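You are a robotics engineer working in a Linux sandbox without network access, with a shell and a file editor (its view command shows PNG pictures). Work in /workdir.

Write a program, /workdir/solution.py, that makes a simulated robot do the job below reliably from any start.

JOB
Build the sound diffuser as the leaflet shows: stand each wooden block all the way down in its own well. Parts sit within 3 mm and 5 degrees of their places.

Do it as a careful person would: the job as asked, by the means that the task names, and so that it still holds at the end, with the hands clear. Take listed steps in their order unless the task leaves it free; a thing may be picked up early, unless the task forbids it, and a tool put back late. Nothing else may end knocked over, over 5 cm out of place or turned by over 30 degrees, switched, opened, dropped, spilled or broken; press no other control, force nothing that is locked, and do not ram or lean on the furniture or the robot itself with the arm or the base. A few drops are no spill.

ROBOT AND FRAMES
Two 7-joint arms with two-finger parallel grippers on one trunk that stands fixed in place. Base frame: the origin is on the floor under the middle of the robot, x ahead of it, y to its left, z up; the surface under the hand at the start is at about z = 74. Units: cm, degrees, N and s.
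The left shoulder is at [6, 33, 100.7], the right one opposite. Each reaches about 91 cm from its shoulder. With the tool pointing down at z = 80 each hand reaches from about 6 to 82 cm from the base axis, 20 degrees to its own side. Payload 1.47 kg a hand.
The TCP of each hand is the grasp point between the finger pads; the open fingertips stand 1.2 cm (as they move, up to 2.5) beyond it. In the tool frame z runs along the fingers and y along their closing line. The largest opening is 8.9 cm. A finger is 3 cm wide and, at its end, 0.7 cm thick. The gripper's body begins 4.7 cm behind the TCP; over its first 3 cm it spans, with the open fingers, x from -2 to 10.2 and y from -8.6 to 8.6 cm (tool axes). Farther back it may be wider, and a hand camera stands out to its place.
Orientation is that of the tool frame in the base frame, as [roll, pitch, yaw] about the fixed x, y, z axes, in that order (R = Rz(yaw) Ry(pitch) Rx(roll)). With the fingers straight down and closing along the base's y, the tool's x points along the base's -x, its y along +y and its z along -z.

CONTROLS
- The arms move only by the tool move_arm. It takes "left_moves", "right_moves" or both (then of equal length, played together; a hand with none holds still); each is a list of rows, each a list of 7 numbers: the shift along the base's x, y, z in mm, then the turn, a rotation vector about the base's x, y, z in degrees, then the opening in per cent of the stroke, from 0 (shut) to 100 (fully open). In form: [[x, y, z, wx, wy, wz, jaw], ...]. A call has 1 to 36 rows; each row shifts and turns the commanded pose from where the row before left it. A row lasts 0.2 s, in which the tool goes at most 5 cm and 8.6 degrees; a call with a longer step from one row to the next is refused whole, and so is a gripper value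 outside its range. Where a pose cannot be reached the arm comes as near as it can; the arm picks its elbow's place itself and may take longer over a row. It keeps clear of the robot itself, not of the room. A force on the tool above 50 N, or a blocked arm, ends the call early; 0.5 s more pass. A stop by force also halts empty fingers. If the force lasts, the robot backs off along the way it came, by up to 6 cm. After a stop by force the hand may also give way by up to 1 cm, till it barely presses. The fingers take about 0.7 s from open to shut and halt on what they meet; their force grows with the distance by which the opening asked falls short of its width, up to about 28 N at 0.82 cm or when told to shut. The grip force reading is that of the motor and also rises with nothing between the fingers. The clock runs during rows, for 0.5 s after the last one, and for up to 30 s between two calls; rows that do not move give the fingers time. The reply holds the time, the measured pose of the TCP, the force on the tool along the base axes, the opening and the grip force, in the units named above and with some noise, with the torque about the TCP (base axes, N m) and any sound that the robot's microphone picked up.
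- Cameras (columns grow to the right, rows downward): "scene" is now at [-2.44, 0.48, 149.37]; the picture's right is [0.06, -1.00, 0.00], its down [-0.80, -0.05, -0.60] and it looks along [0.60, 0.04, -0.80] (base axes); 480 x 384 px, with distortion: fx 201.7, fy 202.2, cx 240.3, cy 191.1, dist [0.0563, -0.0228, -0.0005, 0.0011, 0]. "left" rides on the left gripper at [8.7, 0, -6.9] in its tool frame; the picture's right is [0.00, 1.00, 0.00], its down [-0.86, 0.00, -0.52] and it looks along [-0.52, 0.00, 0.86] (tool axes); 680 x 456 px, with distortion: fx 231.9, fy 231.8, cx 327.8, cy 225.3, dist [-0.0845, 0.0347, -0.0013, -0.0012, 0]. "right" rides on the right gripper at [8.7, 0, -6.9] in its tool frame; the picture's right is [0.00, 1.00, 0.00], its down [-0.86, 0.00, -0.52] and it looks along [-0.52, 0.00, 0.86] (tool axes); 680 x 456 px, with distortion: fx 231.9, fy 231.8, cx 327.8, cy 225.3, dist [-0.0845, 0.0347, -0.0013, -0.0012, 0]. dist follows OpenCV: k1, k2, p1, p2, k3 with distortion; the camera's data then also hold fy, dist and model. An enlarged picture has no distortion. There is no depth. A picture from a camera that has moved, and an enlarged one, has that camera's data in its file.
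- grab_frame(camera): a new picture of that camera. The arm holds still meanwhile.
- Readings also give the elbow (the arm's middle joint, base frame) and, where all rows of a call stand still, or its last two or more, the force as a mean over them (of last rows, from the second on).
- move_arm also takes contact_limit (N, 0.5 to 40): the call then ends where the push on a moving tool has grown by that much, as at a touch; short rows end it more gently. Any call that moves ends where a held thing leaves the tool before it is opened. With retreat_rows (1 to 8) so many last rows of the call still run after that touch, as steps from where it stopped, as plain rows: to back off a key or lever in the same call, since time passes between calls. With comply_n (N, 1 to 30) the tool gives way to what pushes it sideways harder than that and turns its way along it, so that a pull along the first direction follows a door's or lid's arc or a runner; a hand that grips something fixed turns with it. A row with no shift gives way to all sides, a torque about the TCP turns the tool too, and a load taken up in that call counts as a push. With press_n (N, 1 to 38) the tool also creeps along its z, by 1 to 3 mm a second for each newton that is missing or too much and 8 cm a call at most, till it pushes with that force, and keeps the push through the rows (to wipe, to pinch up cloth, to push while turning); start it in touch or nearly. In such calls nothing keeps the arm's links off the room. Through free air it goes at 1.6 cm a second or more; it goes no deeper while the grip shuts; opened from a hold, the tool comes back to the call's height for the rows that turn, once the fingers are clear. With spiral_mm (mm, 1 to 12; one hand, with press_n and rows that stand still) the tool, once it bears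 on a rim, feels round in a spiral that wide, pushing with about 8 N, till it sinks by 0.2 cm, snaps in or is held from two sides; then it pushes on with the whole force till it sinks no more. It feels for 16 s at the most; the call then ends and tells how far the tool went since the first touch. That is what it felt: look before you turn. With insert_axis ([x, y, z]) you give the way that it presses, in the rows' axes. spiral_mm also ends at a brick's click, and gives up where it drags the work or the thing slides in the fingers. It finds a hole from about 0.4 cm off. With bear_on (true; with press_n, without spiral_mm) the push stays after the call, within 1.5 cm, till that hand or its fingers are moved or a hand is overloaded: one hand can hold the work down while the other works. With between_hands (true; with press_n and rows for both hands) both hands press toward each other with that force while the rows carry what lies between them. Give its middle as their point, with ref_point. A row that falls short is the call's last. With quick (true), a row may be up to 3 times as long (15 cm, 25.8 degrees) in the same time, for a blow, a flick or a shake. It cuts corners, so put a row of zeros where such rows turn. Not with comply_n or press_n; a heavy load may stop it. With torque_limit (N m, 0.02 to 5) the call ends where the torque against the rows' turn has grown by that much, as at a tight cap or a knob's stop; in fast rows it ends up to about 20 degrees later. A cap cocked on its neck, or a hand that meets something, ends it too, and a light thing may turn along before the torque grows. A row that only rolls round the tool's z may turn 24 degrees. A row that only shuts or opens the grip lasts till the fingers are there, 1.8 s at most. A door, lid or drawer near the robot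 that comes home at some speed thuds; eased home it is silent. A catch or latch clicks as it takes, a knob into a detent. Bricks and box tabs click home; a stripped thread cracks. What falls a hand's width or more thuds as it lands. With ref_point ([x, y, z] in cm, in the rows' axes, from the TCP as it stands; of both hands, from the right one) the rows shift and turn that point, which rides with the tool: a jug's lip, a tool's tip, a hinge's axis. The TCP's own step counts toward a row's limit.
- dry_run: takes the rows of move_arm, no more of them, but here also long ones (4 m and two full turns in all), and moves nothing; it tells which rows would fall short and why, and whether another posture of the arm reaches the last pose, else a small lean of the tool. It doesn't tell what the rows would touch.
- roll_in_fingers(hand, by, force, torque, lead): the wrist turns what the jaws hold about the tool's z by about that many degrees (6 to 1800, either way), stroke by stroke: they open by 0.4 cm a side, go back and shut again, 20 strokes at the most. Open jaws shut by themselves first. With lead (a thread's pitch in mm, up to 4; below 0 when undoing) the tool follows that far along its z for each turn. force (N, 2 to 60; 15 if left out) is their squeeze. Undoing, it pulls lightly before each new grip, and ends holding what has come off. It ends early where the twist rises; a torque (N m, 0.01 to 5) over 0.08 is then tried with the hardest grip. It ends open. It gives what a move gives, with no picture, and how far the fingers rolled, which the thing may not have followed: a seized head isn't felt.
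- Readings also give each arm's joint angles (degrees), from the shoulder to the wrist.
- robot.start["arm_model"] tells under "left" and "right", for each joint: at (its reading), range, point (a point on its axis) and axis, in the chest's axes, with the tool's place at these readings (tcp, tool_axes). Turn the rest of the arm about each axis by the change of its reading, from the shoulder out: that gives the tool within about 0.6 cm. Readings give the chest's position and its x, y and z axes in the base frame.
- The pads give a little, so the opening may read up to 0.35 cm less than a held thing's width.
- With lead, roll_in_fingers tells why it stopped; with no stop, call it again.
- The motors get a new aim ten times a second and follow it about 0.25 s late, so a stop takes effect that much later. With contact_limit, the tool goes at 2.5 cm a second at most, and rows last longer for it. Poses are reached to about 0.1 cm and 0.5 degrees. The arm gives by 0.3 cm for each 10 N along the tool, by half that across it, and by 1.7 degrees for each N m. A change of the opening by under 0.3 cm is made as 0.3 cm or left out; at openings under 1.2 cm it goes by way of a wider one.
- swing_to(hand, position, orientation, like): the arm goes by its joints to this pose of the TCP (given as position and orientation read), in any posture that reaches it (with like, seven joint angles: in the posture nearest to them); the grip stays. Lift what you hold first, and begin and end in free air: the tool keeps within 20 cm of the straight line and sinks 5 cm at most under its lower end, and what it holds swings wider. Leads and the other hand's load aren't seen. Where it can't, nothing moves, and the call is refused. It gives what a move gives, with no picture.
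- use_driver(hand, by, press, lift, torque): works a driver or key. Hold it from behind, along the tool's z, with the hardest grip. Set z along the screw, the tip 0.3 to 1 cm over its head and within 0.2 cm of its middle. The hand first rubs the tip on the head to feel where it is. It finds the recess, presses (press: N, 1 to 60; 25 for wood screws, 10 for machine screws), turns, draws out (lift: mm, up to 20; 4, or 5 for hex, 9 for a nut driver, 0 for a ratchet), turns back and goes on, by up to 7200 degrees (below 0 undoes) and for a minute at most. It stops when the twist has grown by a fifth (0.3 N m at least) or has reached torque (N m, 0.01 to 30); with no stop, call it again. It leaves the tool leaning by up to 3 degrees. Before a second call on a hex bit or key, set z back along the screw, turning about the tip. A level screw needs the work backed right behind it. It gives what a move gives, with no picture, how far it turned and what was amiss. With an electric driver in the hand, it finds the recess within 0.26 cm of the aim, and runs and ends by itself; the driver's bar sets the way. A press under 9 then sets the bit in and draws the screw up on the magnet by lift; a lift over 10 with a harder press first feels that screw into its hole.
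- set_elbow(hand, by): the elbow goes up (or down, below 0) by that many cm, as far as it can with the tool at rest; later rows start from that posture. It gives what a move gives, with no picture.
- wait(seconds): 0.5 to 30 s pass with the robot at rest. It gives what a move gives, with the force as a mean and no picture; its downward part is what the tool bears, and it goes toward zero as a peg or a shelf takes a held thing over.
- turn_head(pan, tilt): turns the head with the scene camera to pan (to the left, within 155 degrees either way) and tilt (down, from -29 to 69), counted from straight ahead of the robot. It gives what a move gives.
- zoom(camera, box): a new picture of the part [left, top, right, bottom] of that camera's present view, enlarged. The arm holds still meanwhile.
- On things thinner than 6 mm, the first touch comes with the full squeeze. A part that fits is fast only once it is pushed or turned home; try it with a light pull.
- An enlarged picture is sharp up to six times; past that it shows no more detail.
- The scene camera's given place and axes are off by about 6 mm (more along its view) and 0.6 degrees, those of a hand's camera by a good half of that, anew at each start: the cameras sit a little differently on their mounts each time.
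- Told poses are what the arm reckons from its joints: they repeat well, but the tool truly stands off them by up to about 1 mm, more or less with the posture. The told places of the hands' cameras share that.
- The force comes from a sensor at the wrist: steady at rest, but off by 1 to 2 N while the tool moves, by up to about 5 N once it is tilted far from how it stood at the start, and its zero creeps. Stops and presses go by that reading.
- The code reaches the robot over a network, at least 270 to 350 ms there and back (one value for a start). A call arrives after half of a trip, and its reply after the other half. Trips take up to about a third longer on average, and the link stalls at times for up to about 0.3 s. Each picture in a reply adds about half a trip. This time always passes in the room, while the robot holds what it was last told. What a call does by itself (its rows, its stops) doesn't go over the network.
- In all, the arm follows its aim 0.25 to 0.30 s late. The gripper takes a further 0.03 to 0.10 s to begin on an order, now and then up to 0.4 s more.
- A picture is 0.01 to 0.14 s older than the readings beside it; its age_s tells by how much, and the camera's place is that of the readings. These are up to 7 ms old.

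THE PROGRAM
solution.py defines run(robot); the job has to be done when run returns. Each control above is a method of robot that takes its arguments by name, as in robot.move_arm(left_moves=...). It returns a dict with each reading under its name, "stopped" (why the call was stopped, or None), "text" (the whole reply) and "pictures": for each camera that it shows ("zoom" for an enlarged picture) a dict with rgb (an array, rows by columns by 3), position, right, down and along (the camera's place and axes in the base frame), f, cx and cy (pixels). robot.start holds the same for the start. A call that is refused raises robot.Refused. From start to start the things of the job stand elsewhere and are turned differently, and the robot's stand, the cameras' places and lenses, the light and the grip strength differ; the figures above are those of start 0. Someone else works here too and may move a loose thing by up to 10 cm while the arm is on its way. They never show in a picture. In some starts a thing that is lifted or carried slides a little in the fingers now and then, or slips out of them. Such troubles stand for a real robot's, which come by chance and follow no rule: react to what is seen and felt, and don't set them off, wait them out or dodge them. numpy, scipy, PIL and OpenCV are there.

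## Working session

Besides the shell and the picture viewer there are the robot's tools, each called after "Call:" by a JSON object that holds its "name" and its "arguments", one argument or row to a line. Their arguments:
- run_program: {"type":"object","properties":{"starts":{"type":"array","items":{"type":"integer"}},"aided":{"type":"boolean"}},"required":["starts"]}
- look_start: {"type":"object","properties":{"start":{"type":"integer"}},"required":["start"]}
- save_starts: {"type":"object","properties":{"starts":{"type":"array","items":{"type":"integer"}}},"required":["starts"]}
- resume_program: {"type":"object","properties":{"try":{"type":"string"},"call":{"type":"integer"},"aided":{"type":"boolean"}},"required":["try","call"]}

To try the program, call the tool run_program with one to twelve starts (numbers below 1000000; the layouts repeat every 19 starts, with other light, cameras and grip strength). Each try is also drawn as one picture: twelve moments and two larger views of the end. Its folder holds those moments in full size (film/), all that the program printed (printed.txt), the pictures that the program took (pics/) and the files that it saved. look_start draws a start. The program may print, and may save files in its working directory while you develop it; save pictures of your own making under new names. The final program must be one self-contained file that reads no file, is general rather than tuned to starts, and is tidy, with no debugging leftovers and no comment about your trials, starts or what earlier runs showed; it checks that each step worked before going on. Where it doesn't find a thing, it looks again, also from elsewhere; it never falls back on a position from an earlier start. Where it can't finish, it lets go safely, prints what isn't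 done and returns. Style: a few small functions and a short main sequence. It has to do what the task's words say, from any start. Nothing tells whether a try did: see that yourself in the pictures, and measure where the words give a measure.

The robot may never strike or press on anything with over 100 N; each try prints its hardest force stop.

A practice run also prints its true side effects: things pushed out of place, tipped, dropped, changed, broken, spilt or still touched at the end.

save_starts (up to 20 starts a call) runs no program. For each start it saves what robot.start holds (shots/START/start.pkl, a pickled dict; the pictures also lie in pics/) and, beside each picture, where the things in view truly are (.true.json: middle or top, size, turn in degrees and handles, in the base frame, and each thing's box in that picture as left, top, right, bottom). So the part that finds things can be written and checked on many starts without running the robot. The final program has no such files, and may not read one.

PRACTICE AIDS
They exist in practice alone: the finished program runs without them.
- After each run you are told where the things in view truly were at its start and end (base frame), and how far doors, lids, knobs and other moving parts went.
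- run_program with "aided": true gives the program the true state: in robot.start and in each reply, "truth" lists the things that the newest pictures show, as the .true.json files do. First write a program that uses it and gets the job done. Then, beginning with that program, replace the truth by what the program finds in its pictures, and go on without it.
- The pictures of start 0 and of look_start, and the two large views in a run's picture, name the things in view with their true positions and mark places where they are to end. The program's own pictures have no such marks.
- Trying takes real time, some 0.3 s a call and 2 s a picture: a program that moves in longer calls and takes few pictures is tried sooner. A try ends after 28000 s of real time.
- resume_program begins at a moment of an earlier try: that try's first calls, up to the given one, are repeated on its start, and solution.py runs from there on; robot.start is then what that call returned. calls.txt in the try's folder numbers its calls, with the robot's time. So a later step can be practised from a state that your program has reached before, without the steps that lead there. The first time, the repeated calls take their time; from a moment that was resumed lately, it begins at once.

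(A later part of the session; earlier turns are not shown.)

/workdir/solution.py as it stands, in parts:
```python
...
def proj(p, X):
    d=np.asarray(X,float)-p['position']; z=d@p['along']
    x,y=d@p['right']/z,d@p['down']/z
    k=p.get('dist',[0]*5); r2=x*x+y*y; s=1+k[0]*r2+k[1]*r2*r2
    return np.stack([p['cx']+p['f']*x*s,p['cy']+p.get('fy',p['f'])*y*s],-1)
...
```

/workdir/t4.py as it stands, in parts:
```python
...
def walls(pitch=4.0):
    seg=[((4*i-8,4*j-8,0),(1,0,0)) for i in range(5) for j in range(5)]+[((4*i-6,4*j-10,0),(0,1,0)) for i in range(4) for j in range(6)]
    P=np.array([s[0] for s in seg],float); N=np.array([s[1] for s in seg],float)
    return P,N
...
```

View /workdir/pics/z.png

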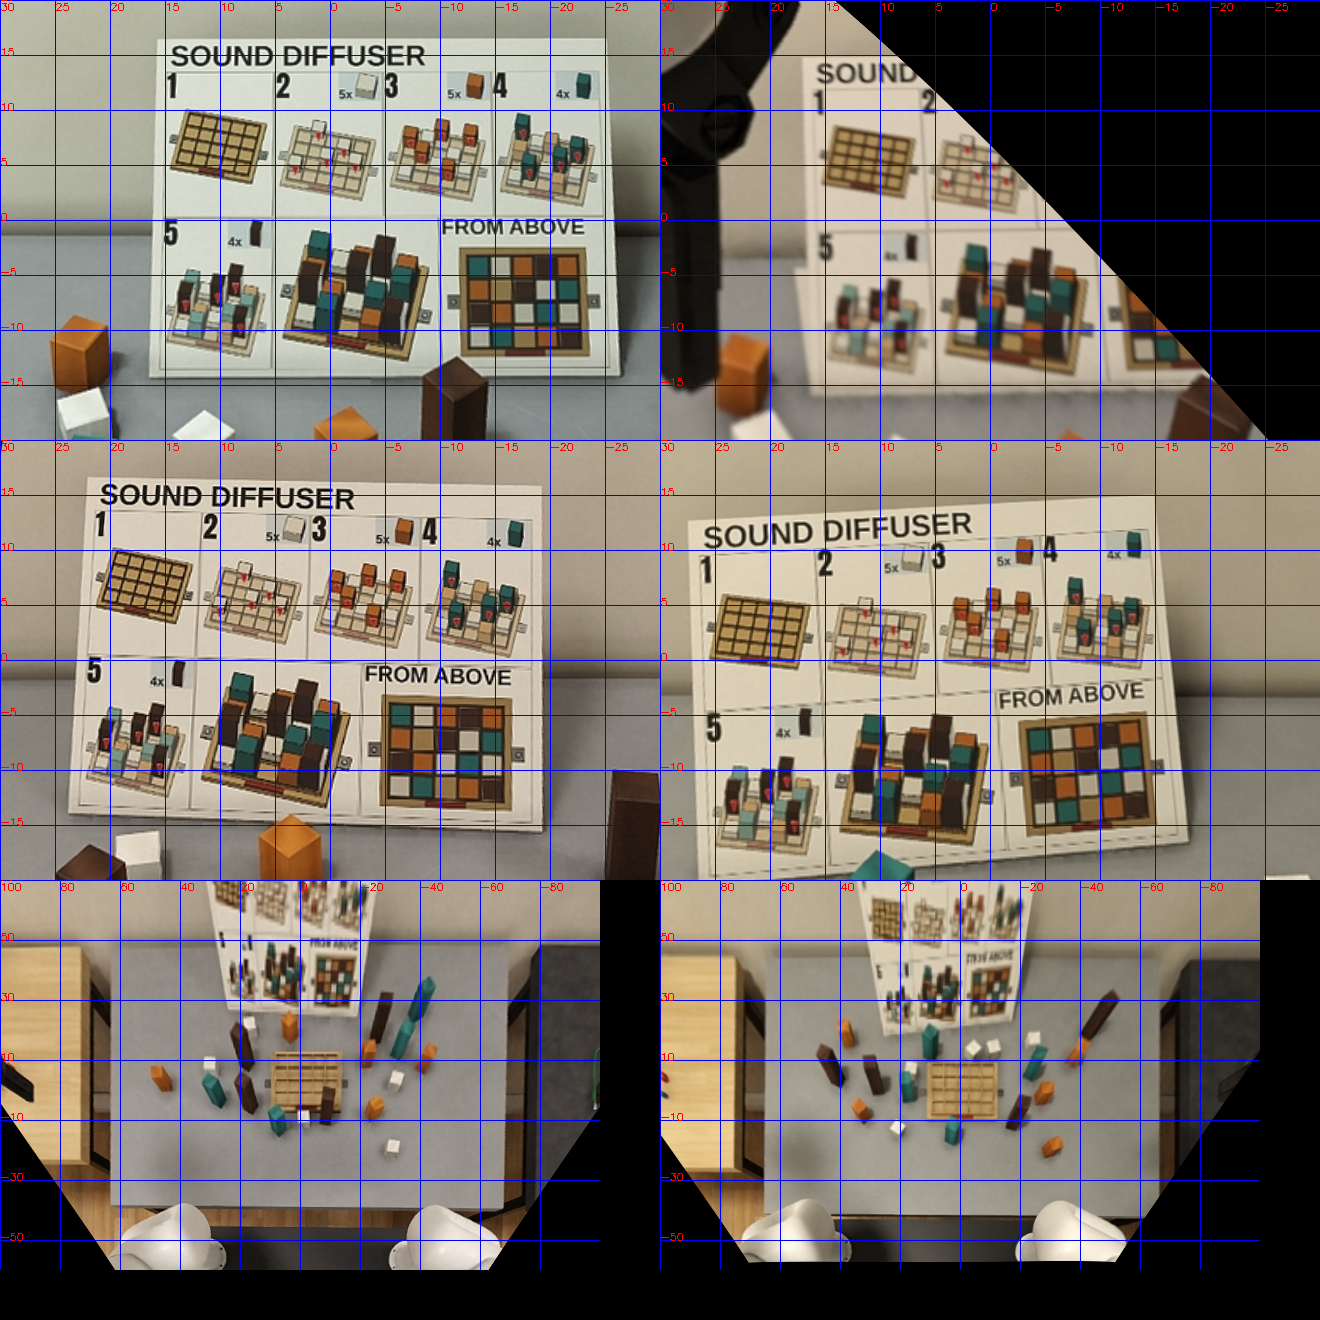

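```bash
cd /workdir
cat > dev/p1.py <<'EOF'
"""Build the sound diffuser: read the leaflet's plan, then seat the blocks colour by colour.

Lengths are in cm and angles in degrees. A pose is a 4 x 4 matrix. A box is the matrix that
maps the cube from -1 to 1 onto it. A block's frame lies in its middle, with z toward its
chamfered top. The tray's frame lies on the table under its middle, with x away from its red mark.
"""
from collections import Counter
from dataclasses import dataclass
from functools import cache
from itertools import product

import cv2
import numpy as np
from numpy.linalg import inv, norm
from scipy import ndimage
from scipy.optimize import least_squares
from scipy.spatial.transform import Rotation

TABLE = 74.0
HEIGHTS = {'white': 3.0, 'orange': 5.5, 'teal': 8.0, 'brown': 10.5}  # in the order of the leaflet's steps
COLOURS = list(HEIGHTS)
SIDE, CHAMFER = 3.6, 0.18
PITCH, ROWS, COLUMNS = 4.0, 4, 5
FLOOR, RIDGE, RIM = 1.0, 2.1, 2.2  # the wells' floor, their walls' roofs and tops, over the table
PLATE = (9.5, 11.5)  # half the size of the tray's base plate
LEAN, PRINT_SCALE, PRINT_HEIGHT = 26, 0.51, 6.3  # of the leaflet and of its view from above
TIP = 2.47  # how far the fingertips stand beyond the TCP when they hold a block
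DOWN = np.diag([-1.0, 1.0, -1.0, 1.0])
RANDOM = np.random.default_rng(0)


class Trouble(Exception):
    """A step did not work as expected."""


# Geometry

def shift(x=0.0, y=0.0, z=0.0):
    pose = np.eye(4)
    pose[:3, 3] = x, y, z
    return pose


def turn(x=0.0, y=0.0, z=0.0):
    pose = np.eye(4)
    pose[:3, :3] = Rotation.from_rotvec([x, y, z], degrees=True).as_matrix()
    return pose


def nudged(pose, step):
    """The pose shifted by step[:3] and turned about its own origin by step[3:], in base axes."""
    return shift(*pose[:3, 3] + step[:3]) @ turn(*step[3:]) @ shift(*-pose[:3, 3]) @ pose


def difference(start, end):
    """The step that nudges one pose to the other."""
    spin = Rotation.from_matrix(end[:3, :3] @ start[:3, :3].T).as_rotvec(degrees=True)
    return np.r_[end[:3, 3] - start[:3, 3], spin]


def placed(pose, points):
    return points @ pose[:3, :3].T + pose[:3, 3]


def unit(vectors):
    return vectors / np.maximum(norm(vectors, axis=-1, keepdims=True), 1e-9)


def slant(axis):
    """The angle between an axis and straight up."""
    return np.degrees(np.arccos(np.clip(axis[2], -1, 1)))


def ramp(value, start, end):
    return np.clip((value - start) / (end - start), 0, 1)


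def lattice(*axes):
    return np.stack(np.meshgrid(*axes, indexing='ij'), -1).squeeze().astype(float)


def box(x, y, z):
    """The box that spans these three ranges."""
    ranges = np.array([x, y, z], float)
    return shift(*ranges.mean(1)) @ np.diag([*np.ptp(ranges, axis=1) / 2, 1])


def corners(solid):
    return placed(solid, np.array(list(product((-1, 1), repeat=3))))


def clearance(movers, obstacles, enough=2.0):
    """The least gap between two sets of boxes, by separating axes; below zero where they overlap."""
    a, b = np.reshape(movers, (-1, 4, 4)), np.reshape(obstacles, (-1, 4, 4))
    apart = np.abs(a[:, None, :3, 3] - b[:, :3, 3]) - np.abs(a[:, None, :3, :3]).sum(-1) - np.abs(b[:, :3, :3]).sum(-1)
    i, j = np.nonzero(apart.max(-1) < enough)
    if not len(i):
        return enough
    edges = np.concatenate([a[i, :3, :3], b[j, :3, :3]], 2)
    sides = unit(edges.transpose(0, 2, 1))
    axes = np.concatenate([sides, unit(np.cross(sides[:, :3, None], sides[:, None, 3:]).reshape(-1, 9, 3))], 1)
    gaps = np.abs(axes @ (a[i, :3, 3:] - b[j, :3, 3:]))[..., 0] - np.abs(axes @ edges).sum(-1)
    return min(enough, np.where(norm(axes, axis=-1) > 0.5, gaps, -np.inf).max(1).min())


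def hidden(eye, points, boxes):
    """Which points lie in or behind one of the boxes, seen from the eye."""
    into = inv(np.reshape(boxes, (-1, 4, 4)))
    origin = (into @ [*eye, 1])[:, None, :3]
    rays = (points - eye) @ into[:, :3, :3].transpose(0, 2, 1) + 1e-9
    near, far = np.sort([(-1 - origin) / rays, (1 - origin) / rays], axis=0)
    return (np.maximum(near.max(-1), 0) < np.minimum(far.min(-1), 1)).any(0)


@cache
def gripper(opening):
    """Boxes round the hand in the tool frame: fingers and their links first, then body, wrist and camera."""
    links = [(1.5, 0.75, 0.0), (1.0, 1.6, 0.8), (1.4, 2.3, 3.4), (1.4, 3.6, 4.9), (1.0, 5.2, 6.2)]
    parts = [box((-wide, wide), (side * opening / 2, side * (opening / 2 + thick)), (-6.5, TIP - back))
             for wide, thick, back in links for side in (-1, 1)]
    return np.array(parts + [box((-2.6, 2.6), (-5.4, 5.4), (-9, -4.6)), box((-6.2, 5), (-7, 7), (-19, -8)),
                             box((-11, 11), (-11, 11), (-31, -19)), box((4, 10.5), (-1.8, 1.8), (-13, -6.3))])


def tray_boxes(tray):
    x, y = PITCH * ROWS / 2 + 0.12, PITCH * COLUMNS / 2 + 0.12
    return [tray @ box((-x, x), (-y, y), (0, RIM)), tray @ box((-PLATE[0], PLATE[0]), (-PLATE[1], PLATE[1]), (0, FLOOR)),
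            tray @ box((-1.3, 1.3), (-13.8, 13.8), (0, FLOOR))]


def cell(row, column):
    """A well's place in the tray's frame; rows count from the far side, columns from the left."""
    return shift(PITCH * ((ROWS - 1) / 2 - row), PITCH * ((COLUMNS - 1) / 2 - column))


# Pictures

class View:
    """A picture with its camera; its tone is log red/green, log green/blue and log brightness."""

    def __init__(self, picture, tool, opening):
        self.rgb = picture['rgb'].astype(np.float32)
        self.tool = tool
        self.hand = list(tool @ gripper(round(opening, 1))[:11])
        self.told = shift(*picture['position'])
        self.told[:3, :3] = Rotation.from_matrix(np.transpose([picture[k] for k in ('right', 'down', 'along')])).as_matrix()
        self.camera = self.told
        self.focus = np.array([picture['f'], picture.get('fy', picture['f'])])
        self.middle = np.array([picture['cx'], picture['cy']])
        self.dist = picture.get('dist', np.zeros(5))
        logs = np.log(cv2.GaussianBlur(self.rgb, (0, 0), 0.7) + 4)
        self.tone = np.dstack([logs[..., 0] - logs[..., 1], logs[..., 1] - logs[..., 2], logs.mean(2)])

    @property
    def eye(self):
        return self.camera[:3, 3]

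    def remount(self, error):
        """Correct the camera's place by an error of its mount, given in the tool frame."""
        self.camera = self.tool @ nudged(inv(self.tool) @ self.told, error)

    def project(self, points):
        local = placed(inv(self.camera), points)
        x, y = (local[..., i] / np.maximum(local[..., 2], 1e-3) for i in (0, 1))
        k1, k2, p1, p2, k3 = self.dist
        r = np.minimum(x * x + y * y, 9)
        gain = 1 + r * (k1 + r * (k2 + r * k3))
        bent = [x * gain + 2 * p1 * x * y + p2 * (r + 2 * x * x), y * gain + 2 * p2 * x * y + p1 * (r + 2 * y * y)]
        return (np.stack(bent, -1) * self.focus + self.middle).astype(np.float32)

    def sample(self, image, points):
        """The image's values at a 2D array of points in the room; NaN outside the picture."""
        return cv2.remap(image, self.project(points), None, cv2.INTER_LINEAR, borderValue=(np.nan,) * 4)

    def sees(self, points, blockers):
        pixels = self.project(points)
        framed = ((pixels > 4) & (pixels < np.array(self.rgb.shape[1::-1]) - 5)).all(1)
        return framed & ~hidden(self.eye, points, self.hand + blockers)

    def silhouette(self, boxes):
        mask = np.zeros(self.rgb.shape[:2], np.uint8)
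        for solid in boxes:
            points = placed(solid, lattice(*[np.linspace(-1, 1, 5)] * 3).reshape(-1, 3))
            ahead = points[unit(points - self.eye) @ self.camera[:3, 2] > 0.3]
            if len(ahead) > 2:
                cv2.fillConvexPoly(mask, cv2.convexHull(self.project(ahead).astype(np.int32)), 1)
        return cv2.dilate(mask, np.ones((5, 5))) > 0

    def table_tone(self):
        ground = lattice(np.arange(25, 85), np.arange(-50, 50), [TABLE])
        tones = self.sample(self.tone, ground).reshape(-1, 3)
        return np.median(tones[self.sees(ground.reshape(-1, 3), [])], 0)


def likeness(tone, colour):
    """From 0 to 1, how much a tone (relative to the table's) is like a colour. The table is like white."""
    a, b, light = np.moveaxis(tone, -1, 0)
    shade = np.maximum(-light, 0)
    if colour == 'white':
        return ramp(b - 0.2 * shade, 0.2, 0.14) * ramp(np.abs(a) - 0.08 * shade, 0.14, 0.09) * ramp(shade, 1.3, 1.0)
    if colour == 'orange':
        return ramp(a - 0.16 * shade, 0.24, 0.32) * ramp(b, 0.38, 0.48)
    if colour == 'teal':
        return ramp(a, -0.15, -0.3)
    if colour == 'brown':
        return ramp(a - 0.75 * b, 0.02, 0.07) * ramp(a, 0.1, 0.17) * ramp(b - 0.2 * a, -0.05, 0.02) * ramp(b, 0.52, 0.44)
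    if colour == 'red':
        return ramp(a - 2.5 * b, 0, 0.2) * ramp(a, 0.3, 0.45)
    return ramp(b, 0.14, 0.22) * ramp(a - 0.75 * b, 0.03, -0.02) * ramp(a, 0, 0.05)


# The tray and the leaflet

def match_tray(view, plane, size, yaws, scale=1.0):
    """Find the tray's wooden border and red mark on a plane; gives the score and the frame there."""
    step, reach = 0.2 * scale, 68
    ground = placed(plane, lattice(*[np.arange(-size, size, step)] * 2, [0]))
    tone = view.sample(view.tone, ground)
    wood, red = (np.nan_to_num(likeness(tone, colour)) for colour in ('wood', 'red'))
    patch = lattice(*[np.arange(-reach, reach + 1) * 0.2] * 2, [0])
    found = []
    for yaw in yaws:
        x, y, _ = np.moveaxis(placed(turn(z=-yaw), patch), -1, 0)
        out = np.maximum(np.abs(x) - PLATE[0], np.abs(y) - PLATE[1])
        border, ring, mark = (np.float32(part / part.sum()) for part in (
            (out < 0) & (out > -1.2), (out > 0) & (out < 1.2), (np.abs(x + 8.8) < 0.5) & (np.abs(y) < 3.5)))
        scores = cv2.matchTemplate(wood, border - ring, cv2.TM_CCORR) + 0.3 * cv2.matchTemplate(red, mark, cv2.TM_CCORR)
        _, score, _, (j, i) = cv2.minMaxLoc(scores)
        found.append((score, shift(*ground[i + reach, j + reach] - plane[:3, 3]) @ plane @ turn(z=yaw)))
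    return max(found, key=lambda match: match[0])


def tray_walls(tray):
    """The middle of each wall's roof, and the direction across that wall."""
    x, y = (PITCH * (np.arange(count + 1) - count / 2) for count in (ROWS, COLUMNS))
    across_x = lattice(x, y[:-1] + PITCH / 2, [RIDGE]).reshape(-1, 3)
    across_y = lattice(x[:-1] + PITCH / 2, y, [RIDGE]).reshape(-1, 3)
    return placed(tray, np.r_[across_x, across_y]), np.repeat(tray[:3, :2].T, [len(across_x), len(across_y)], 0)


def sight_walls(view, tray, reach):
    """Rays in the camera's frame to the bright roofs of the walls, and which of them are clear."""
    middles, across = tray_walls(tray)
    offsets = np.arange(-reach - 0.3, reach + 0.3, 0.02)
    lines = middles[:, None] + across[:, None] * offsets[:, None]
    along = np.cross(across, [0, 0, 1])[:, None]
    tone = np.mean([view.sample(view.tone, lines + along * t) for t in np.linspace(-1.2, 1.2, 13)], 0)
    slope = ndimage.gaussian_filter1d(tone[..., 2], 1.5, order=1)
    band = np.sqrt(np.maximum(np.roll(slope, 6, 1), 0) * np.maximum(-np.roll(slope, -6, 1), 0))
    band = ndimage.gaussian_filter1d(np.nan_to_num(band * likeness(tone, 'wood')), 1.5) * (np.abs(offsets) < reach)
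    roofs = lines[np.arange(len(lines)), band.argmax(1)]
    return placed(inv(view.camera), roofs), band.max(1) > 0.3 * np.median(band.max(1))


def calibrate(views, rough):
    """Fit the error of the camera's mount and the tray's frame to several views of its walls."""
    def apply(unknowns):
        for view in views:
            view.remount(unknowns[:6])
        return nudged(rough, np.r_[unknowns[6:9], 0, 0, unknowns[9]])

    def misses(unknowns):
        middles, across = tray_walls(apply(unknowns))
        for view, (rays, clear) in zip(views, sightings):
            rays = rays @ view.camera[:3, :3].T
            hits = view.eye + rays * (middles[:, 2:] - view.eye[2]) / rays[:, 2:]
            yield from ((hits - middles) * across).sum(1)[clear]

    spread = np.array([0.4, 0.4, 0.4, 0.6, 0.6, 0.6, 5, 5, 0.1, 10])
    unknowns = np.zeros(10)
    for reach in (1.6, 0.8, 0.3, 0.2):
        sightings = [sight_walls(view, apply(unknowns), reach) for view in views]
        unknowns = least_squares(lambda u: np.r_[np.array(list(misses(u))) / 0.03, u / spread], unknowns, loss='soft_l1').x
    good = np.sum(np.abs(list(misses(unknowns))) < 0.06) / (len(views) * len(tray_walls(rough)[0]))
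    return good, unknowns[:6], apply(unknowns)


def locate_print(view, guess):
    """Find the frame of the leaflet's view from above, which is at a known height on the leaning sheet."""
    spot, yaws = guess, np.arange(-30, 31, 5)
    for size, step in ((24, 2.5), (10, 1), (9, 0)):
        planes = [shift(*spot) @ turn(z=yaw) @ turn(y=LEAN - 90) for yaw in yaws]
        matches = [match_tray(view, plane, size, [0], PRINT_SCALE) for plane in planes]
        best = np.argmax([score for score, _ in matches])
        score, frame = matches[best]
        ray = frame[:3, 3] - view.eye
        spot, yaws = view.eye + ray * (guess[2] - view.eye[2]) / ray[2], yaws[best] + step * np.arange(-4, 5)
    return score, frame


def read_cells(view, frame):
    """The colour printed in each well of the view from above ('wood' if it stays empty), or None if unclear."""
    patch = lattice(*[np.linspace(-0.9, 0.9, 7)] * 2, [0])
    paper = lattice([-10.5, 10.3], np.linspace(-10, 10, 21), [0])
    neutral = np.nanmedian(view.sample(view.tone, placed(frame, paper * PRINT_SCALE)), (0, 1))
    cells = {}
    for place in product(range(ROWS), range(COLUMNS)):
        tone = view.sample(view.tone, placed(frame, placed(cell(*place), patch) * PRINT_SCALE)) - neutral
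        shares = {colour: np.nan_to_num(likeness(tone, colour)).mean() for colour in COLOURS + ['wood']}
        shares['wood'] -= shares['orange']
        cells[place] = max(shares, key=shares.get)
        if shares[cells[place]] < 0.6:
            return None
    return cells


# Blocks

@dataclass(eq=False)
class Block:
    colour: str
    pose: np.ndarray
    well: tuple = None  # set once it is seated where the plan wants it
    staged: bool = False  # it has been stood on a clear spot

    @property
    def half(self):
        return np.array([SIDE, SIDE, HEIGHTS[self.colour]]) / 2

    @property
    def box(self):
        return self.pose @ np.diag([*self.half, 1])

    def at(self, pose):
        return Block(self.colour, pose)


@cache
def outline(height):
    """Points on a block's edges: for each its place, its edge's direction and the normals of the two faces."""
    a, h = SIDE / 2, height / 2
    out, up, slope = np.array([1.0, 0, 0]), np.array([0, 0, 1.0]), unit(np.array([1.0, 0, 1]))
    edges = [((a, -a, -h), (a, a, -h), -up, out), ((a, -a, h - CHAMFER), (a, a, h - CHAMFER), out, slope),
             ((a - CHAMFER, CHAMFER - a, h), (a - CHAMFER, a - CHAMFER, h), slope, up),
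             ((a, a, -h), (a, a, h - CHAMFER), out, (0, 1, 0))]
    rows = [(np.add(start, np.subtract(end, start) * t), unit(np.subtract(end, start)), first, second)
            for start, end, first, second in edges for t in np.linspace(0.06, 0.94, int(2.5 * norm(np.subtract(end, start))))]
    return np.concatenate([np.array(rows) @ turn(z=90 * k)[:3, :3].T for k in range(4)]).transpose(1, 0, 2)


def skin():
    """Points on the faces of the cube from -1 to 1, and their normals."""
    face = lattice([1], *[np.linspace(-0.8, 0.8, 4)] * 2).reshape(-1, 3)
    points = np.concatenate([side * np.roll(face, k, 1) for k in range(3) for side in (-1, 1)])
    return points, np.trunc(points)


def sight_edges(view, block, blockers, reach):
    """Search across the block's visible edges; gives points, directions, offsets, pixel sizes and strengths."""
    points, along, first, second = outline(HEIGHTS[block.colour]) @ block.pose[:3, :3].T
    points = points + block.pose[:3, 3]
    facing = np.sum([((view.eye - points) * normal).sum(1) > 0 for normal in (first, second)], 0)
    keep = np.flatnonzero((facing > 0) & view.sees(points, blockers))
    if not len(keep):
        return np.zeros((0, 9))
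    points, along, outer = points[keep], along[keep], facing[keep, None] == 1
    across = unit(np.cross(along, view.eye - points))
    across *= np.sign((across * (first + second)[keep]).sum(1, keepdims=True))
    pixel = (points - view.eye) @ view.camera[:3, 2:3] / view.focus[0]
    span = reach / pixel + 1.5
    steps = np.arange(-int(span.max()) - 4, int(span.max()) + 4.1, 0.5)
    lines = points[:, None] + across[:, None] * (steps * pixel)[..., None]
    rgb = np.mean([view.sample(view.rgb, lines + along[:, None] * t) for t in (-0.12, 0, 0.12)], 0)
    slope = norm(ndimage.gaussian_filter1d(rgb, 1.2, 1, order=1), axis=2) / (norm(rgb, axis=2).mean(1, keepdims=True) + 40)
    like = likeness(view.sample(view.tone, lines), block.colour)
    fits = np.roll(like, 5, 1) * (1 - 0.7 * np.roll(like, -5, 1) * (outer & (block.colour != 'white')))
    peaks = (slope >= np.roll(slope, 1, 1)) & (slope >= np.roll(slope, -1, 1)) & (np.abs(steps) < span)
    strength = np.nan_to_num(peaks * fits * slope ** 2 / (slope ** 2 + 0.012 ** 2))
    rows, best = np.arange(len(keep)), (strength * np.exp(-(steps / span) ** 2)).argmax(1).clip(1, len(steps) - 2)
    left, top, right = (np.nan_to_num(slope[rows, best + k]) for k in (-1, 0, 1))
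    fine = np.clip((right - left) / (4 * top - 2 * left - 2 * right + 1e-9), -0.5, 0.5)
    return np.c_[points, across, (steps[best] + fine / 2) * pixel[:, 0], pixel, strength[rows, best]]


def fit(block, views, blockers, freedom=np.eye(6), reaches=(0.7, 0.5, 0.35, 0.2, 0.1, 0.05)):
    """Draw a block onto its edges in the views by the steps that freedom spans; gives its support and pose."""
    pose, support = block.pose, 0.0
    for reach in reaches:
        edges = np.concatenate([sight_edges(view, block.at(pose), blockers, reach) for view in views])
        if len(edges) < 12:
            return 0.0, pose
        points, across, (offset, pixel, strength) = edges[:, :3], edges[:, 3:6], edges[:, 6:].T
        effect = np.c_[across, np.radians(np.cross(points - pose[:3, 3], across))] @ freedom.T
        noise, step = np.hypot(0.6 * pixel, 0.025), np.zeros(len(freedom))
        for slack in (0.6, 0.4, 0.25):
            scale = noise + slack * reach
            weight = strength / scale ** 2 / (1 + ((offset - effect @ step) / scale) ** 2) ** 2
            damping = np.diag(freedom ** 2 @ [4, 4, 4, 0.01, 0.01, 0.01])
            step = np.linalg.solve(effect.T * weight @ effect + damping, effect.T @ (weight * offset))
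        pose = nudged(pose, step @ freedom)
        support = np.mean(strength * np.exp(-0.5 * ((offset - effect @ step) / noise) ** 2))
    return support, pose


def colour_shares(block, views, blockers):
    """How much each visible point on the block's faces has its colour."""
    points, normals = skin()
    points, normals = placed(block.box, points), normals @ block.pose[:3, :3].T
    shares = [np.zeros(0)]
    for view in views:
        seen = view.sees(points, blockers) & ((unit(view.eye - points) * normals).sum(1) > 0.3)
        shares.append(likeness(view.sample(view.tone, points[None])[0, seen], block.colour))
    return np.concatenate(shares)


def rested(block, table):
    """The block's pose laid flat on the table if it is nearly so, else None."""
    axis = np.abs(block.pose[2, :3]).argmax()
    up = block.pose[:3, axis] * np.sign(block.pose[2, axis])
    rise = table + block.half[axis] - block.pose[2, 3]
    if slant(up) > 6 or abs(rise) > 0.25:
        return None
    return nudged(block.pose, np.r_[0, 0, rise, slant(up) * unit(np.cross(up, [0, 0, 1]))])


SLIDE = np.eye(6)[[0, 1, 5]]


def refine(block, views, blockers, table):
    """Fit a block freely, or sliding on the table where it rests there; gives a score and the block."""
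    support, pose = fit(block, views, blockers)
    flat = rested(block.at(pose), table)
    if flat is not None:
        support, pose = fit(block.at(flat), views, blockers, SLIDE, (0.2, 0.1, 0.05))
    shares = colour_shares(block.at(pose), views, blockers)
    return support * shares.sum() / (len(shares) + 3) * (1 if flat is None else 1.1), block.at(pose)


def colour_volume(views, colour, known, leaflet, grid):
    """For each point of the grid, how well the views agree that an unknown block of this colour is there."""
    total, count = 0, 0
    for view in views:
        like = likeness(view.tone, colour)
        unsure = np.max([likeness(view.tone, other) for other in COLOURS[1:]], 0)
        if colour == 'white':
            light = view.tone[..., 2]
            ground = cv2.blur(like * np.minimum(light, 0.15), (61, 61)) / (cv2.blur(like, (61, 61)) + 0.1)
            like, unsure = like * ramp(light - ground, 0.1, 0.25), np.maximum(unsure, like)
        evidence = np.maximum(like, 0.35 * unsure)
        evidence[view.silhouette([leaflet] + [other.box for other in known if other.colour == colour])] = 0.35
        evidence[view.silhouette(view.hand)] = np.nan
        values = view.sample(evidence, grid.reshape(len(grid), -1, 3)).reshape(grid.shape[:3])
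        total, count = total + np.nan_to_num(values), count + np.isfinite(values)
    return (total + 0.2) / (count + 0.7)


def guess_poses(colour, volume, origin, voxel, seed, count=150):
    """Let standing, lying and tumbled guesses climb the colour volume; gives the best few of each kind."""
    half, kind = Block(colour, None).half, np.arange(3 * count) // count
    points, normals = skin()

    def worth(middles, turns):
        axes = turns.as_matrix().transpose(0, 2, 1)
        places = (points * half) @ axes + middles[:, None]
        weights = np.maximum((normals @ axes)[..., 2], 0) + (0.05 if colour == 'white' else 0.7)
        values = ndimage.map_coordinates(volume, np.moveaxis((places - origin) / voxel, -1, 0), order=1)
        return (values * weights).sum(1) / weights.sum(1)

    free = np.where(kind[:, None] == 2, 1, SLIDE.sum(0))
    angles = RANDOM.uniform(0, 360, (len(kind), 3)) * free[:, 3:] + np.outer(kind == 1, [90, 0, 0])
    turns = Rotation.from_euler('xyz', angles, degrees=True)
    middles = seed + RANDOM.normal(0, 0.8, (len(kind), 3))
    middles[kind < 2, 2] = origin[2] + voxel + np.where(kind == 0, half[2], half[0])[kind < 2]
    scores = worth(middles, turns)
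    for size in np.geomspace(1, 0.12, 70):
        steps = RANDOM.normal(0, size, free.shape) * free * (RANDOM.random(free.shape) < 0.6)
        trial = middles + steps[:, :3], Rotation.from_rotvec(0.4 * steps[:, 3:]) * turns
        better = (new := worth(*trial)) > scores
        middles[better], scores[better] = trial[0][better], new[better]
        turns = Rotation.from_quat(np.where(better[:, None], trial[1].as_quat(), turns.as_quat()))
    ranks = np.argsort(-scores)
    picks = [i for k, some in enumerate((2, 3, 8)) for i in ranks[kind[ranks] == k][:4 * some:4] if scores[i] > 0.88 * scores.max()]
    return [shift(*middles[i]) @ turn(*turns[i].as_rotvec(degrees=True)) for i in picks]


def search(views, colour, missing, known, tray, leaflet):
    """Find up to so many blocks of a colour that are not among the known ones."""
    voxel, found = 0.6, []
    grid = tray[:3, 3] + lattice(np.arange(-42, 42, voxel), np.arange(-64, 64, voxel), np.arange(-voxel, 17, voxel))
    volume = colour_volume(views, colour, known, leaflet, grid)
    volume[..., 0] = 0
    seeds = ndimage.uniform_filter(volume, (5, 5, 3))

    def strike(solid):
        seeds[(np.abs(placed(inv(solid), grid)) < 1).all(-1)] = 0

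    for other in known:
        strike(other.pose @ np.diag([*other.half + 0.5, 1]))
    for _ in range(missing + 5):
        seed = grid.reshape(-1, 3)[seeds.argmax()]
        if len(found) == missing or seeds.max() < 0.4:
            break
        others = [other.box for other in known + found]
        blockers = others + tray_boxes(tray)
        fits = [refine(Block(colour, pose), views, blockers, tray[2, 3])
                for pose in guess_poses(colour, volume, grid[0, 0, 0], voxel, seed)]
        score, block = max(fits, key=lambda each: each[0] * (clearance(each[1].box, others) > -0.5))
        strike(shift(*seed) @ box((-1.5, 1.5), (-1.5, 1.5), (-2, 2)))
        if score > 0.3 and clearance(block.box, others) > -0.5:
            found.append(block)
            strike(block.pose @ np.diag([*block.half + 1.2, 1]))
    return found
EOF
cat > dev/off.py <<'EOF'
import sys,pickle,time
sys.path.insert(0,'/workdir/dev')
from p1 import *
import p1
np.set_printoptions(suppress=True,linewidth=200,precision=2)
def tool(r,h):
    T=shift(*r[h+'_position']); T[:3,:3]=Rotation.from_euler('xyz',r[h+'_orientation'],degrees=True).as_matrix(); return T
def load(s):
    L,T=pickle.load(open(f'/workdir/runs/008_start{s}/log.pkl','rb')); V={}
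    for h in('left','right'):
        vs=[(l[0],View(l[2],tool(l[3],h),l[3][h+'_gripper_width'])) for l in L if l[1]==h]
        g=np.median([v.table_tone() for t,v in vs if t=='survey'],0)
        for t,v in vs: v.tone-=g.astype(np.float32)
        v=[v for t,v in vs if t=='cal0'][0]
        sc,fr=match_tray(v,shift(58,0,75),40,range(-10,11,2))
        good,err,tray=calibrate([v for t,v in vs if t=='tray'],shift(z=-1)@fr)
        for t,v in vs: v.remount(err); V.setdefault(t,[]).append(v)
    return V,T,tray,(sc,good)
def cmp(b,T):
    t=min((t for t in T if b.colour in t['name']),key=lambda t:norm(b.pose[:3,3]-t['centre']))
    yaw=np.degrees(np.arctan2(b.pose[1,0],b.pose[0,0]))
    return norm(b.pose[:3,3]-t['centre']),abs((yaw-t['yaw']+45)%90-45),min(slant(b.pose[:3,2]),slant(-b.pose[:3,2]))
if __name__=='__main__':
  for s in map(int,sys.argv[1:]):
    V,T,tray,q=load(s); t0=time.time()
    leaf=tray@shift(31,0,13.3)@turn(y=LEAN)@box((-1,3),(-27,27),(-15,15)); known=[]
    for c,n in zip(COLOURS[::-1],(4,4,5,5)): known+=search(V['survey'],c,n,known,tray,leaf)
    R=[refine(b,V['survey'],[o.box for o in known if o is not b]+tray_boxes(tray),tray[2,3]) for b in known]
    E=np.array([cmp(b,T) for _,b in R])
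    print(s,np.array(q),len(known),'t',round(time.time()-t0),'err',np.median(E,0),E.max(0),{c:round(min([sc for sc,b in R if b.colour==c]+[9]),2) for c in COLOURS})
    for (sc,b),e in zip(R,E):
        if e[0]>.3 or e[2]>1: print('   ',b.colour,b.pose[:3,3],round(sc,2),e)
EOF
(python3 dev/off.py 20 21 22 23 24 > /tmp/a.txt 2>&1 & python3 dev/off.py 25 26 27 28 29 > /tmp/b.txt 2>&1; wait); cat /tmp/a.txt /tmp/b.txt | sed 's/np.float64//g'
```

```text
20 [1.03 0.99] 16 t 53 err [0.28 1.19 0.  ] [19.38 26.83  6.36] {'white': (0.4), 'orange': (0.32), 'teal': (0.36), 'brown': (0.35)}
    brown [ 50.27 -11.97  79.22] 0.35 [12.05 22.53  0.  ]
    brown [64.44 32.84 79.22] 0.45 [19.38 26.83  0.  ]
    teal [ 35.06 -18.39  77.97] 0.46 [0.82 1.36 0.  ]
    teal [42.49 15.09 77.97] 0.36 [0.31 0.56 0.  ]
    orange [ 52.77 -22.67  76.72] 0.37 [0.43 0.12 0.  ]
    orange [75.09 25.1  76.43] 0.35 [0.31 1.81 1.49]
    orange [ 45.89 -19.22  76.72] 0.32 [0.74 1.59 0.  ]
    white [72.98 14.98 75.47] 0.4 [0.08 0.83 6.36]
21 [1.01 0.95] 18 t 36 err [0.2  0.76 0.  ] [30.94  1.99  3.11] {'white': (0.43), 'orange': (0.42), 'teal': (0.51), 'brown': (0.46)}
    brown [51.32 -5.74 78.92] 0.46 [30.94  0.82  2.11]
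    brown [55.19 18.97 79.27] 0.49 [14.08  0.32  0.  ]
    teal [57.22 29.4  78.02] 0.57 [12.08  0.2   0.  ]
    orange [ 52.87 -20.86  76.48] 0.42 [0.34 0.14 0.88]
    white [ 41.33 -27.13  75.12] 0.63 [0.58 1.23 3.11]
22 [1.01 0.95] 18 t 38 err [0.24 0.7  0.  ] [22.72  9.6   0.93] {'white': (0.6), 'orange': (0.39), 'teal': (0.62), 'brown': (0.46)}
    brown [74.35 13.49 78.98] 0.61 [0.31 0.55 0.31]
    brown [70.73 -7.77 79.25] 0.61 [15.52  9.6   0.  ]
    brown [ 45.3  -36.03  79.25] 0.46 [11.95  0.82  0.  ]
    brown [ 35.5  -12.26  79.25] 0.59 [22.72  0.92  0.  ]
    teal [ 76.58 -27.61  77.74] 0.63 [0.42 0.12 0.93]
    orange [ 64.16 -34.04  76.49] 0.39 [0.35 0.25 0.89]
    orange [ 62.32 -43.33  76.45] 0.44 [0.5  0.9  0.54]
23 [1.02 0.97] 18 t 41 err [0.29 1.29 0.  ] [46.41 24.98 88.83] {'white': (0.29), 'orange': (0.43), 'teal': (0.58), 'brown': (0.5)}
    brown [62.71 -2.74 79.22] 0.52 [19.34 17.25  0.  ]
    brown [71.04 16.61 79.22] 0.55 [16.43 24.98  0.  ]
    brown [53.29 29.83 79.22] 0.5 [11.98  0.89  0.  ]
    teal [ 66.7  -13.93  77.97] 0.58 [0.31 2.8  0.  ]
    teal [30.67 23.3  77.97] 0.61 [0.45 0.09 0.  ]
    orange [ 51.8  -29.78  76.72] 0.43 [0.3  0.69 0.  ]
    white [43.12  4.05 75.47] 0.61 [0.41 1.73 0.  ]
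    white [ 87.   -18.7   82.87] 0.29 [46.41  0.58 88.83]
24 [0.98 0.93] 18 t 41 err [0.3  0.71 0.61] [21.17 32.    2.77] {'white': (0.54), 'orange': (0.34), 'teal': (0.48), 'brown': (0.46)}
    brown [ 47.7  -25.34  79.26] 0.48 [21.17  9.69  0.  ]
    brown [ 76.98 -50.28  78.88] 0.54 [0.48 0.18 0.54]
    brown [58.85 18.45 79.01] 0.46 [13.24 32.    0.68]
    orange [ 38.57 -37.21  76.46] 0.37 [0.42 0.01 1.09]
    orange [49.7  22.99 76.43] 0.35 [0.31 0.19 0.94]
    orange [ 55.74 -34.82  76.48] 0.34 [0.3  3.9  2.77]
    orange [ 68.53 -45.52  76.23] 0.5 [0.63 0.19 0.81]
    orange [74.4  28.   76.37] 0.49 [0.34 1.3  0.91]
    white [ 73.39 -31.63  75.2 ] 0.61 [0.35 0.91 2.2 ]
    white [ 70.3  -12.43  75.22] 0.69 [0.3  0.87 2.53]
    white [ 70.8  -18.79  75.25] 0.62 [0.26 0.88 1.57]
25 [0.98 0.95] 18 t 35 err [0.36 0.71 0.12] [27.72 44.72  1.38] {'white': (0.5), 'orange': (0.39), 'teal': (0.59), 'brown': (0.47)}
    brown [ 60.94 -32.15  79.26] 0.51 [27.72 44.72  0.  ]
    brown [ 46.03 -12.21  79.26] 0.47 [11.95  4.88  0.  ]
    brown [63.16 40.69 78.95] 0.67 [14.41  7.03  0.45]
    teal [76.19  6.43 77.7 ] 0.69 [0.51 0.39 0.4 ]
    teal [76.56 -3.48 77.7 ] 0.65 [0.56 0.44 1.28]
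    teal [69.53 33.22 77.68] 0.65 [0.41 1.74 0.57]
    teal [46.53 29.36 77.68] 0.59 [0.32 0.19 0.24]
    orange [ 59.27 -12.53  76.76] 0.44 [0.48 0.95 0.  ]
    orange [ 50.91 -21.19  76.48] 0.39 [0.32 0.7  1.38]
    orange [55.16 43.48 76.38] 0.5 [0.33 0.62 0.5 ]
    orange [85.3 38.4 76.5] 0.44 [0.46 0.48 0.66]
    white [74.97 17.59 75.24] 0.53 [0.39 0.72 1.  ]
26 [1.03 0.98] 18 t 35 err [0.36 1.09 0.16] [30.38 21.89  3.14] {'white': (0.48), 'orange': (0.41), 'teal': (0.53), 'brown': (0.5)}
    brown [46.48 23.24 79.24] 0.5 [11.77  2.04  0.  ]
    brown [ 55.3  -46.52  78.9 ] 0.61 [26.66 12.57  0.32]
    brown [73.46 28.67 78.96] 0.55 [30.38 21.89  0.92]
    teal [ 47.67 -25.78  77.99] 0.56 [0.36 0.45 0.  ]
    teal [ 76.67 -29.75  77.61] 0.61 [0.43 0.12 1.05]
    orange [ 69.55 -25.39  76.42] 0.44 [0.3  1.37 0.93]
    orange [49.12 34.85 76.44] 0.41 [0.51 1.4  1.19]
    orange [ 44.53 -10.99  76.38] 0.46 [0.44 0.69 0.84]
    white [59.91 17.53 75.12] 0.55 [0.49 1.39 2.26]
    white [61.14 31.07 75.21] 0.56 [0.45 1.85 2.67]
    white [ 40.63 -36.79  75.22] 0.52 [0.36 2.21 3.14]
27 [1.08 0.98] 18 t 38 err [0.3  0.72 0.  ] [31.27 37.93  2.3 ] {'white': (0.57), 'orange': (0.37), 'teal': (0.59), 'brown': (0.48)}
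    brown [65.7  24.16 79.27] 0.48 [12.04  0.93  0.  ]
    brown [68.09 31.04 79.27] 0.59 [13.95 21.44  0.  ]
    brown [53.29 50.45 79.27] 0.56 [31.27 37.93  0.  ]
    teal [63.95 57.69 77.73] 0.74 [0.37 0.25 0.14]
    orange [ 69.35 -32.03  76.77] 0.41 [0.43 0.5  0.  ]
    orange [39.41  3.03 76.77] 0.37 [0.37 0.44 0.  ]
    white [59.56 43.06 75.26] 0.64 [0.36 0.65 2.3 ]
    white [38.49 13.18 75.52] 0.57 [0.32 0.8  0.  ]
    white [52.66 38.47 75.52] 0.57 [0.36 0.95 0.  ]
28 [1.01 0.96] 17 t 47 err [0.21 0.41 0.  ] [27.91 21.    0.  ] {'white': (0.5), 'orange': (0.37), 'teal': (0.58), 'brown': (0.44)}
    brown [70.15 -8.6  79.23] 0.46 [27.91  7.41  0.  ]
    brown [63.21 44.37 79.23] 0.6 [ 9.33 21.    0.  ]
    orange [70.54  0.16 76.73] 0.39 [0.65 0.38 0.  ]
    white [72.45 11.51 75.48] 0.5 [0.31 2.9  0.  ]
    white [75.07 21.95 75.48] 0.59 [0.36 0.28 0.  ]
29 [1.05 0.99] 18 t 42 err [0.33 0.81 0.  ] [17.93 22.18  7.82] {'white': (0.58), 'orange': (0.4), 'teal': (0.52), 'brown': (0.52)}
    brown [ 53.84 -15.08  79.23] 0.52 [14.45 14.1   0.  ]
    brown [48.86 43.95 79.23] 0.73 [12.07  0.72  0.  ]
    brown [40.27 12.52 79.23] 0.68 [17.93 22.18  0.  ]
    teal [ 66.96 -17.64  77.98] 0.57 [0.35 0.44 0.  ]
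    teal [ 39.27 -21.02  77.98] 0.58 [0.32 0.43 0.  ]
    orange [71.95 -7.36 76.39] 0.45 [0.38 0.17 0.49]
    orange [58.94 38.83 76.39] 0.57 [0.32 0.15 0.66]
    orange [37.6  -7.49 76.56] 0.4 [0.26 0.2  7.82]
    orange [ 66.92 -30.51  76.46] 0.46 [0.42 0.57 0.22]
    white [ 47.97 -39.11  75.48] 0.58 [0.47 0.62 0.  ]
    white [ 74.53 -35.5   75.48] 0.64 [0.34 1.28 0.  ]
    white [56.89 24.67 75.15] 0.67 [0.39 1.16 0.3 ]
```

```bash
cd /workdir; ls; ls dev runs | head -80; wc dev/p1.py
```

```text
base.py
dev
mont.py
pics
runs
shots
solution.py
start0
t1.py
t2.py
t3.py
t4.py
t5.py
t6.py
t7.py
vis.py
dev:
cal.pkl
off.py
p1.py

runs:
002_start1
003_start0
004_start0
004_start1
004_start19
004_start2
005_start0
006_start0
007_start0
008_start20
008_start21
008_start22
008_start23
008_start24
008_start25
008_start26
008_start27
008_start28
008_start29
  502  3296 24401 dev/p1.py
```

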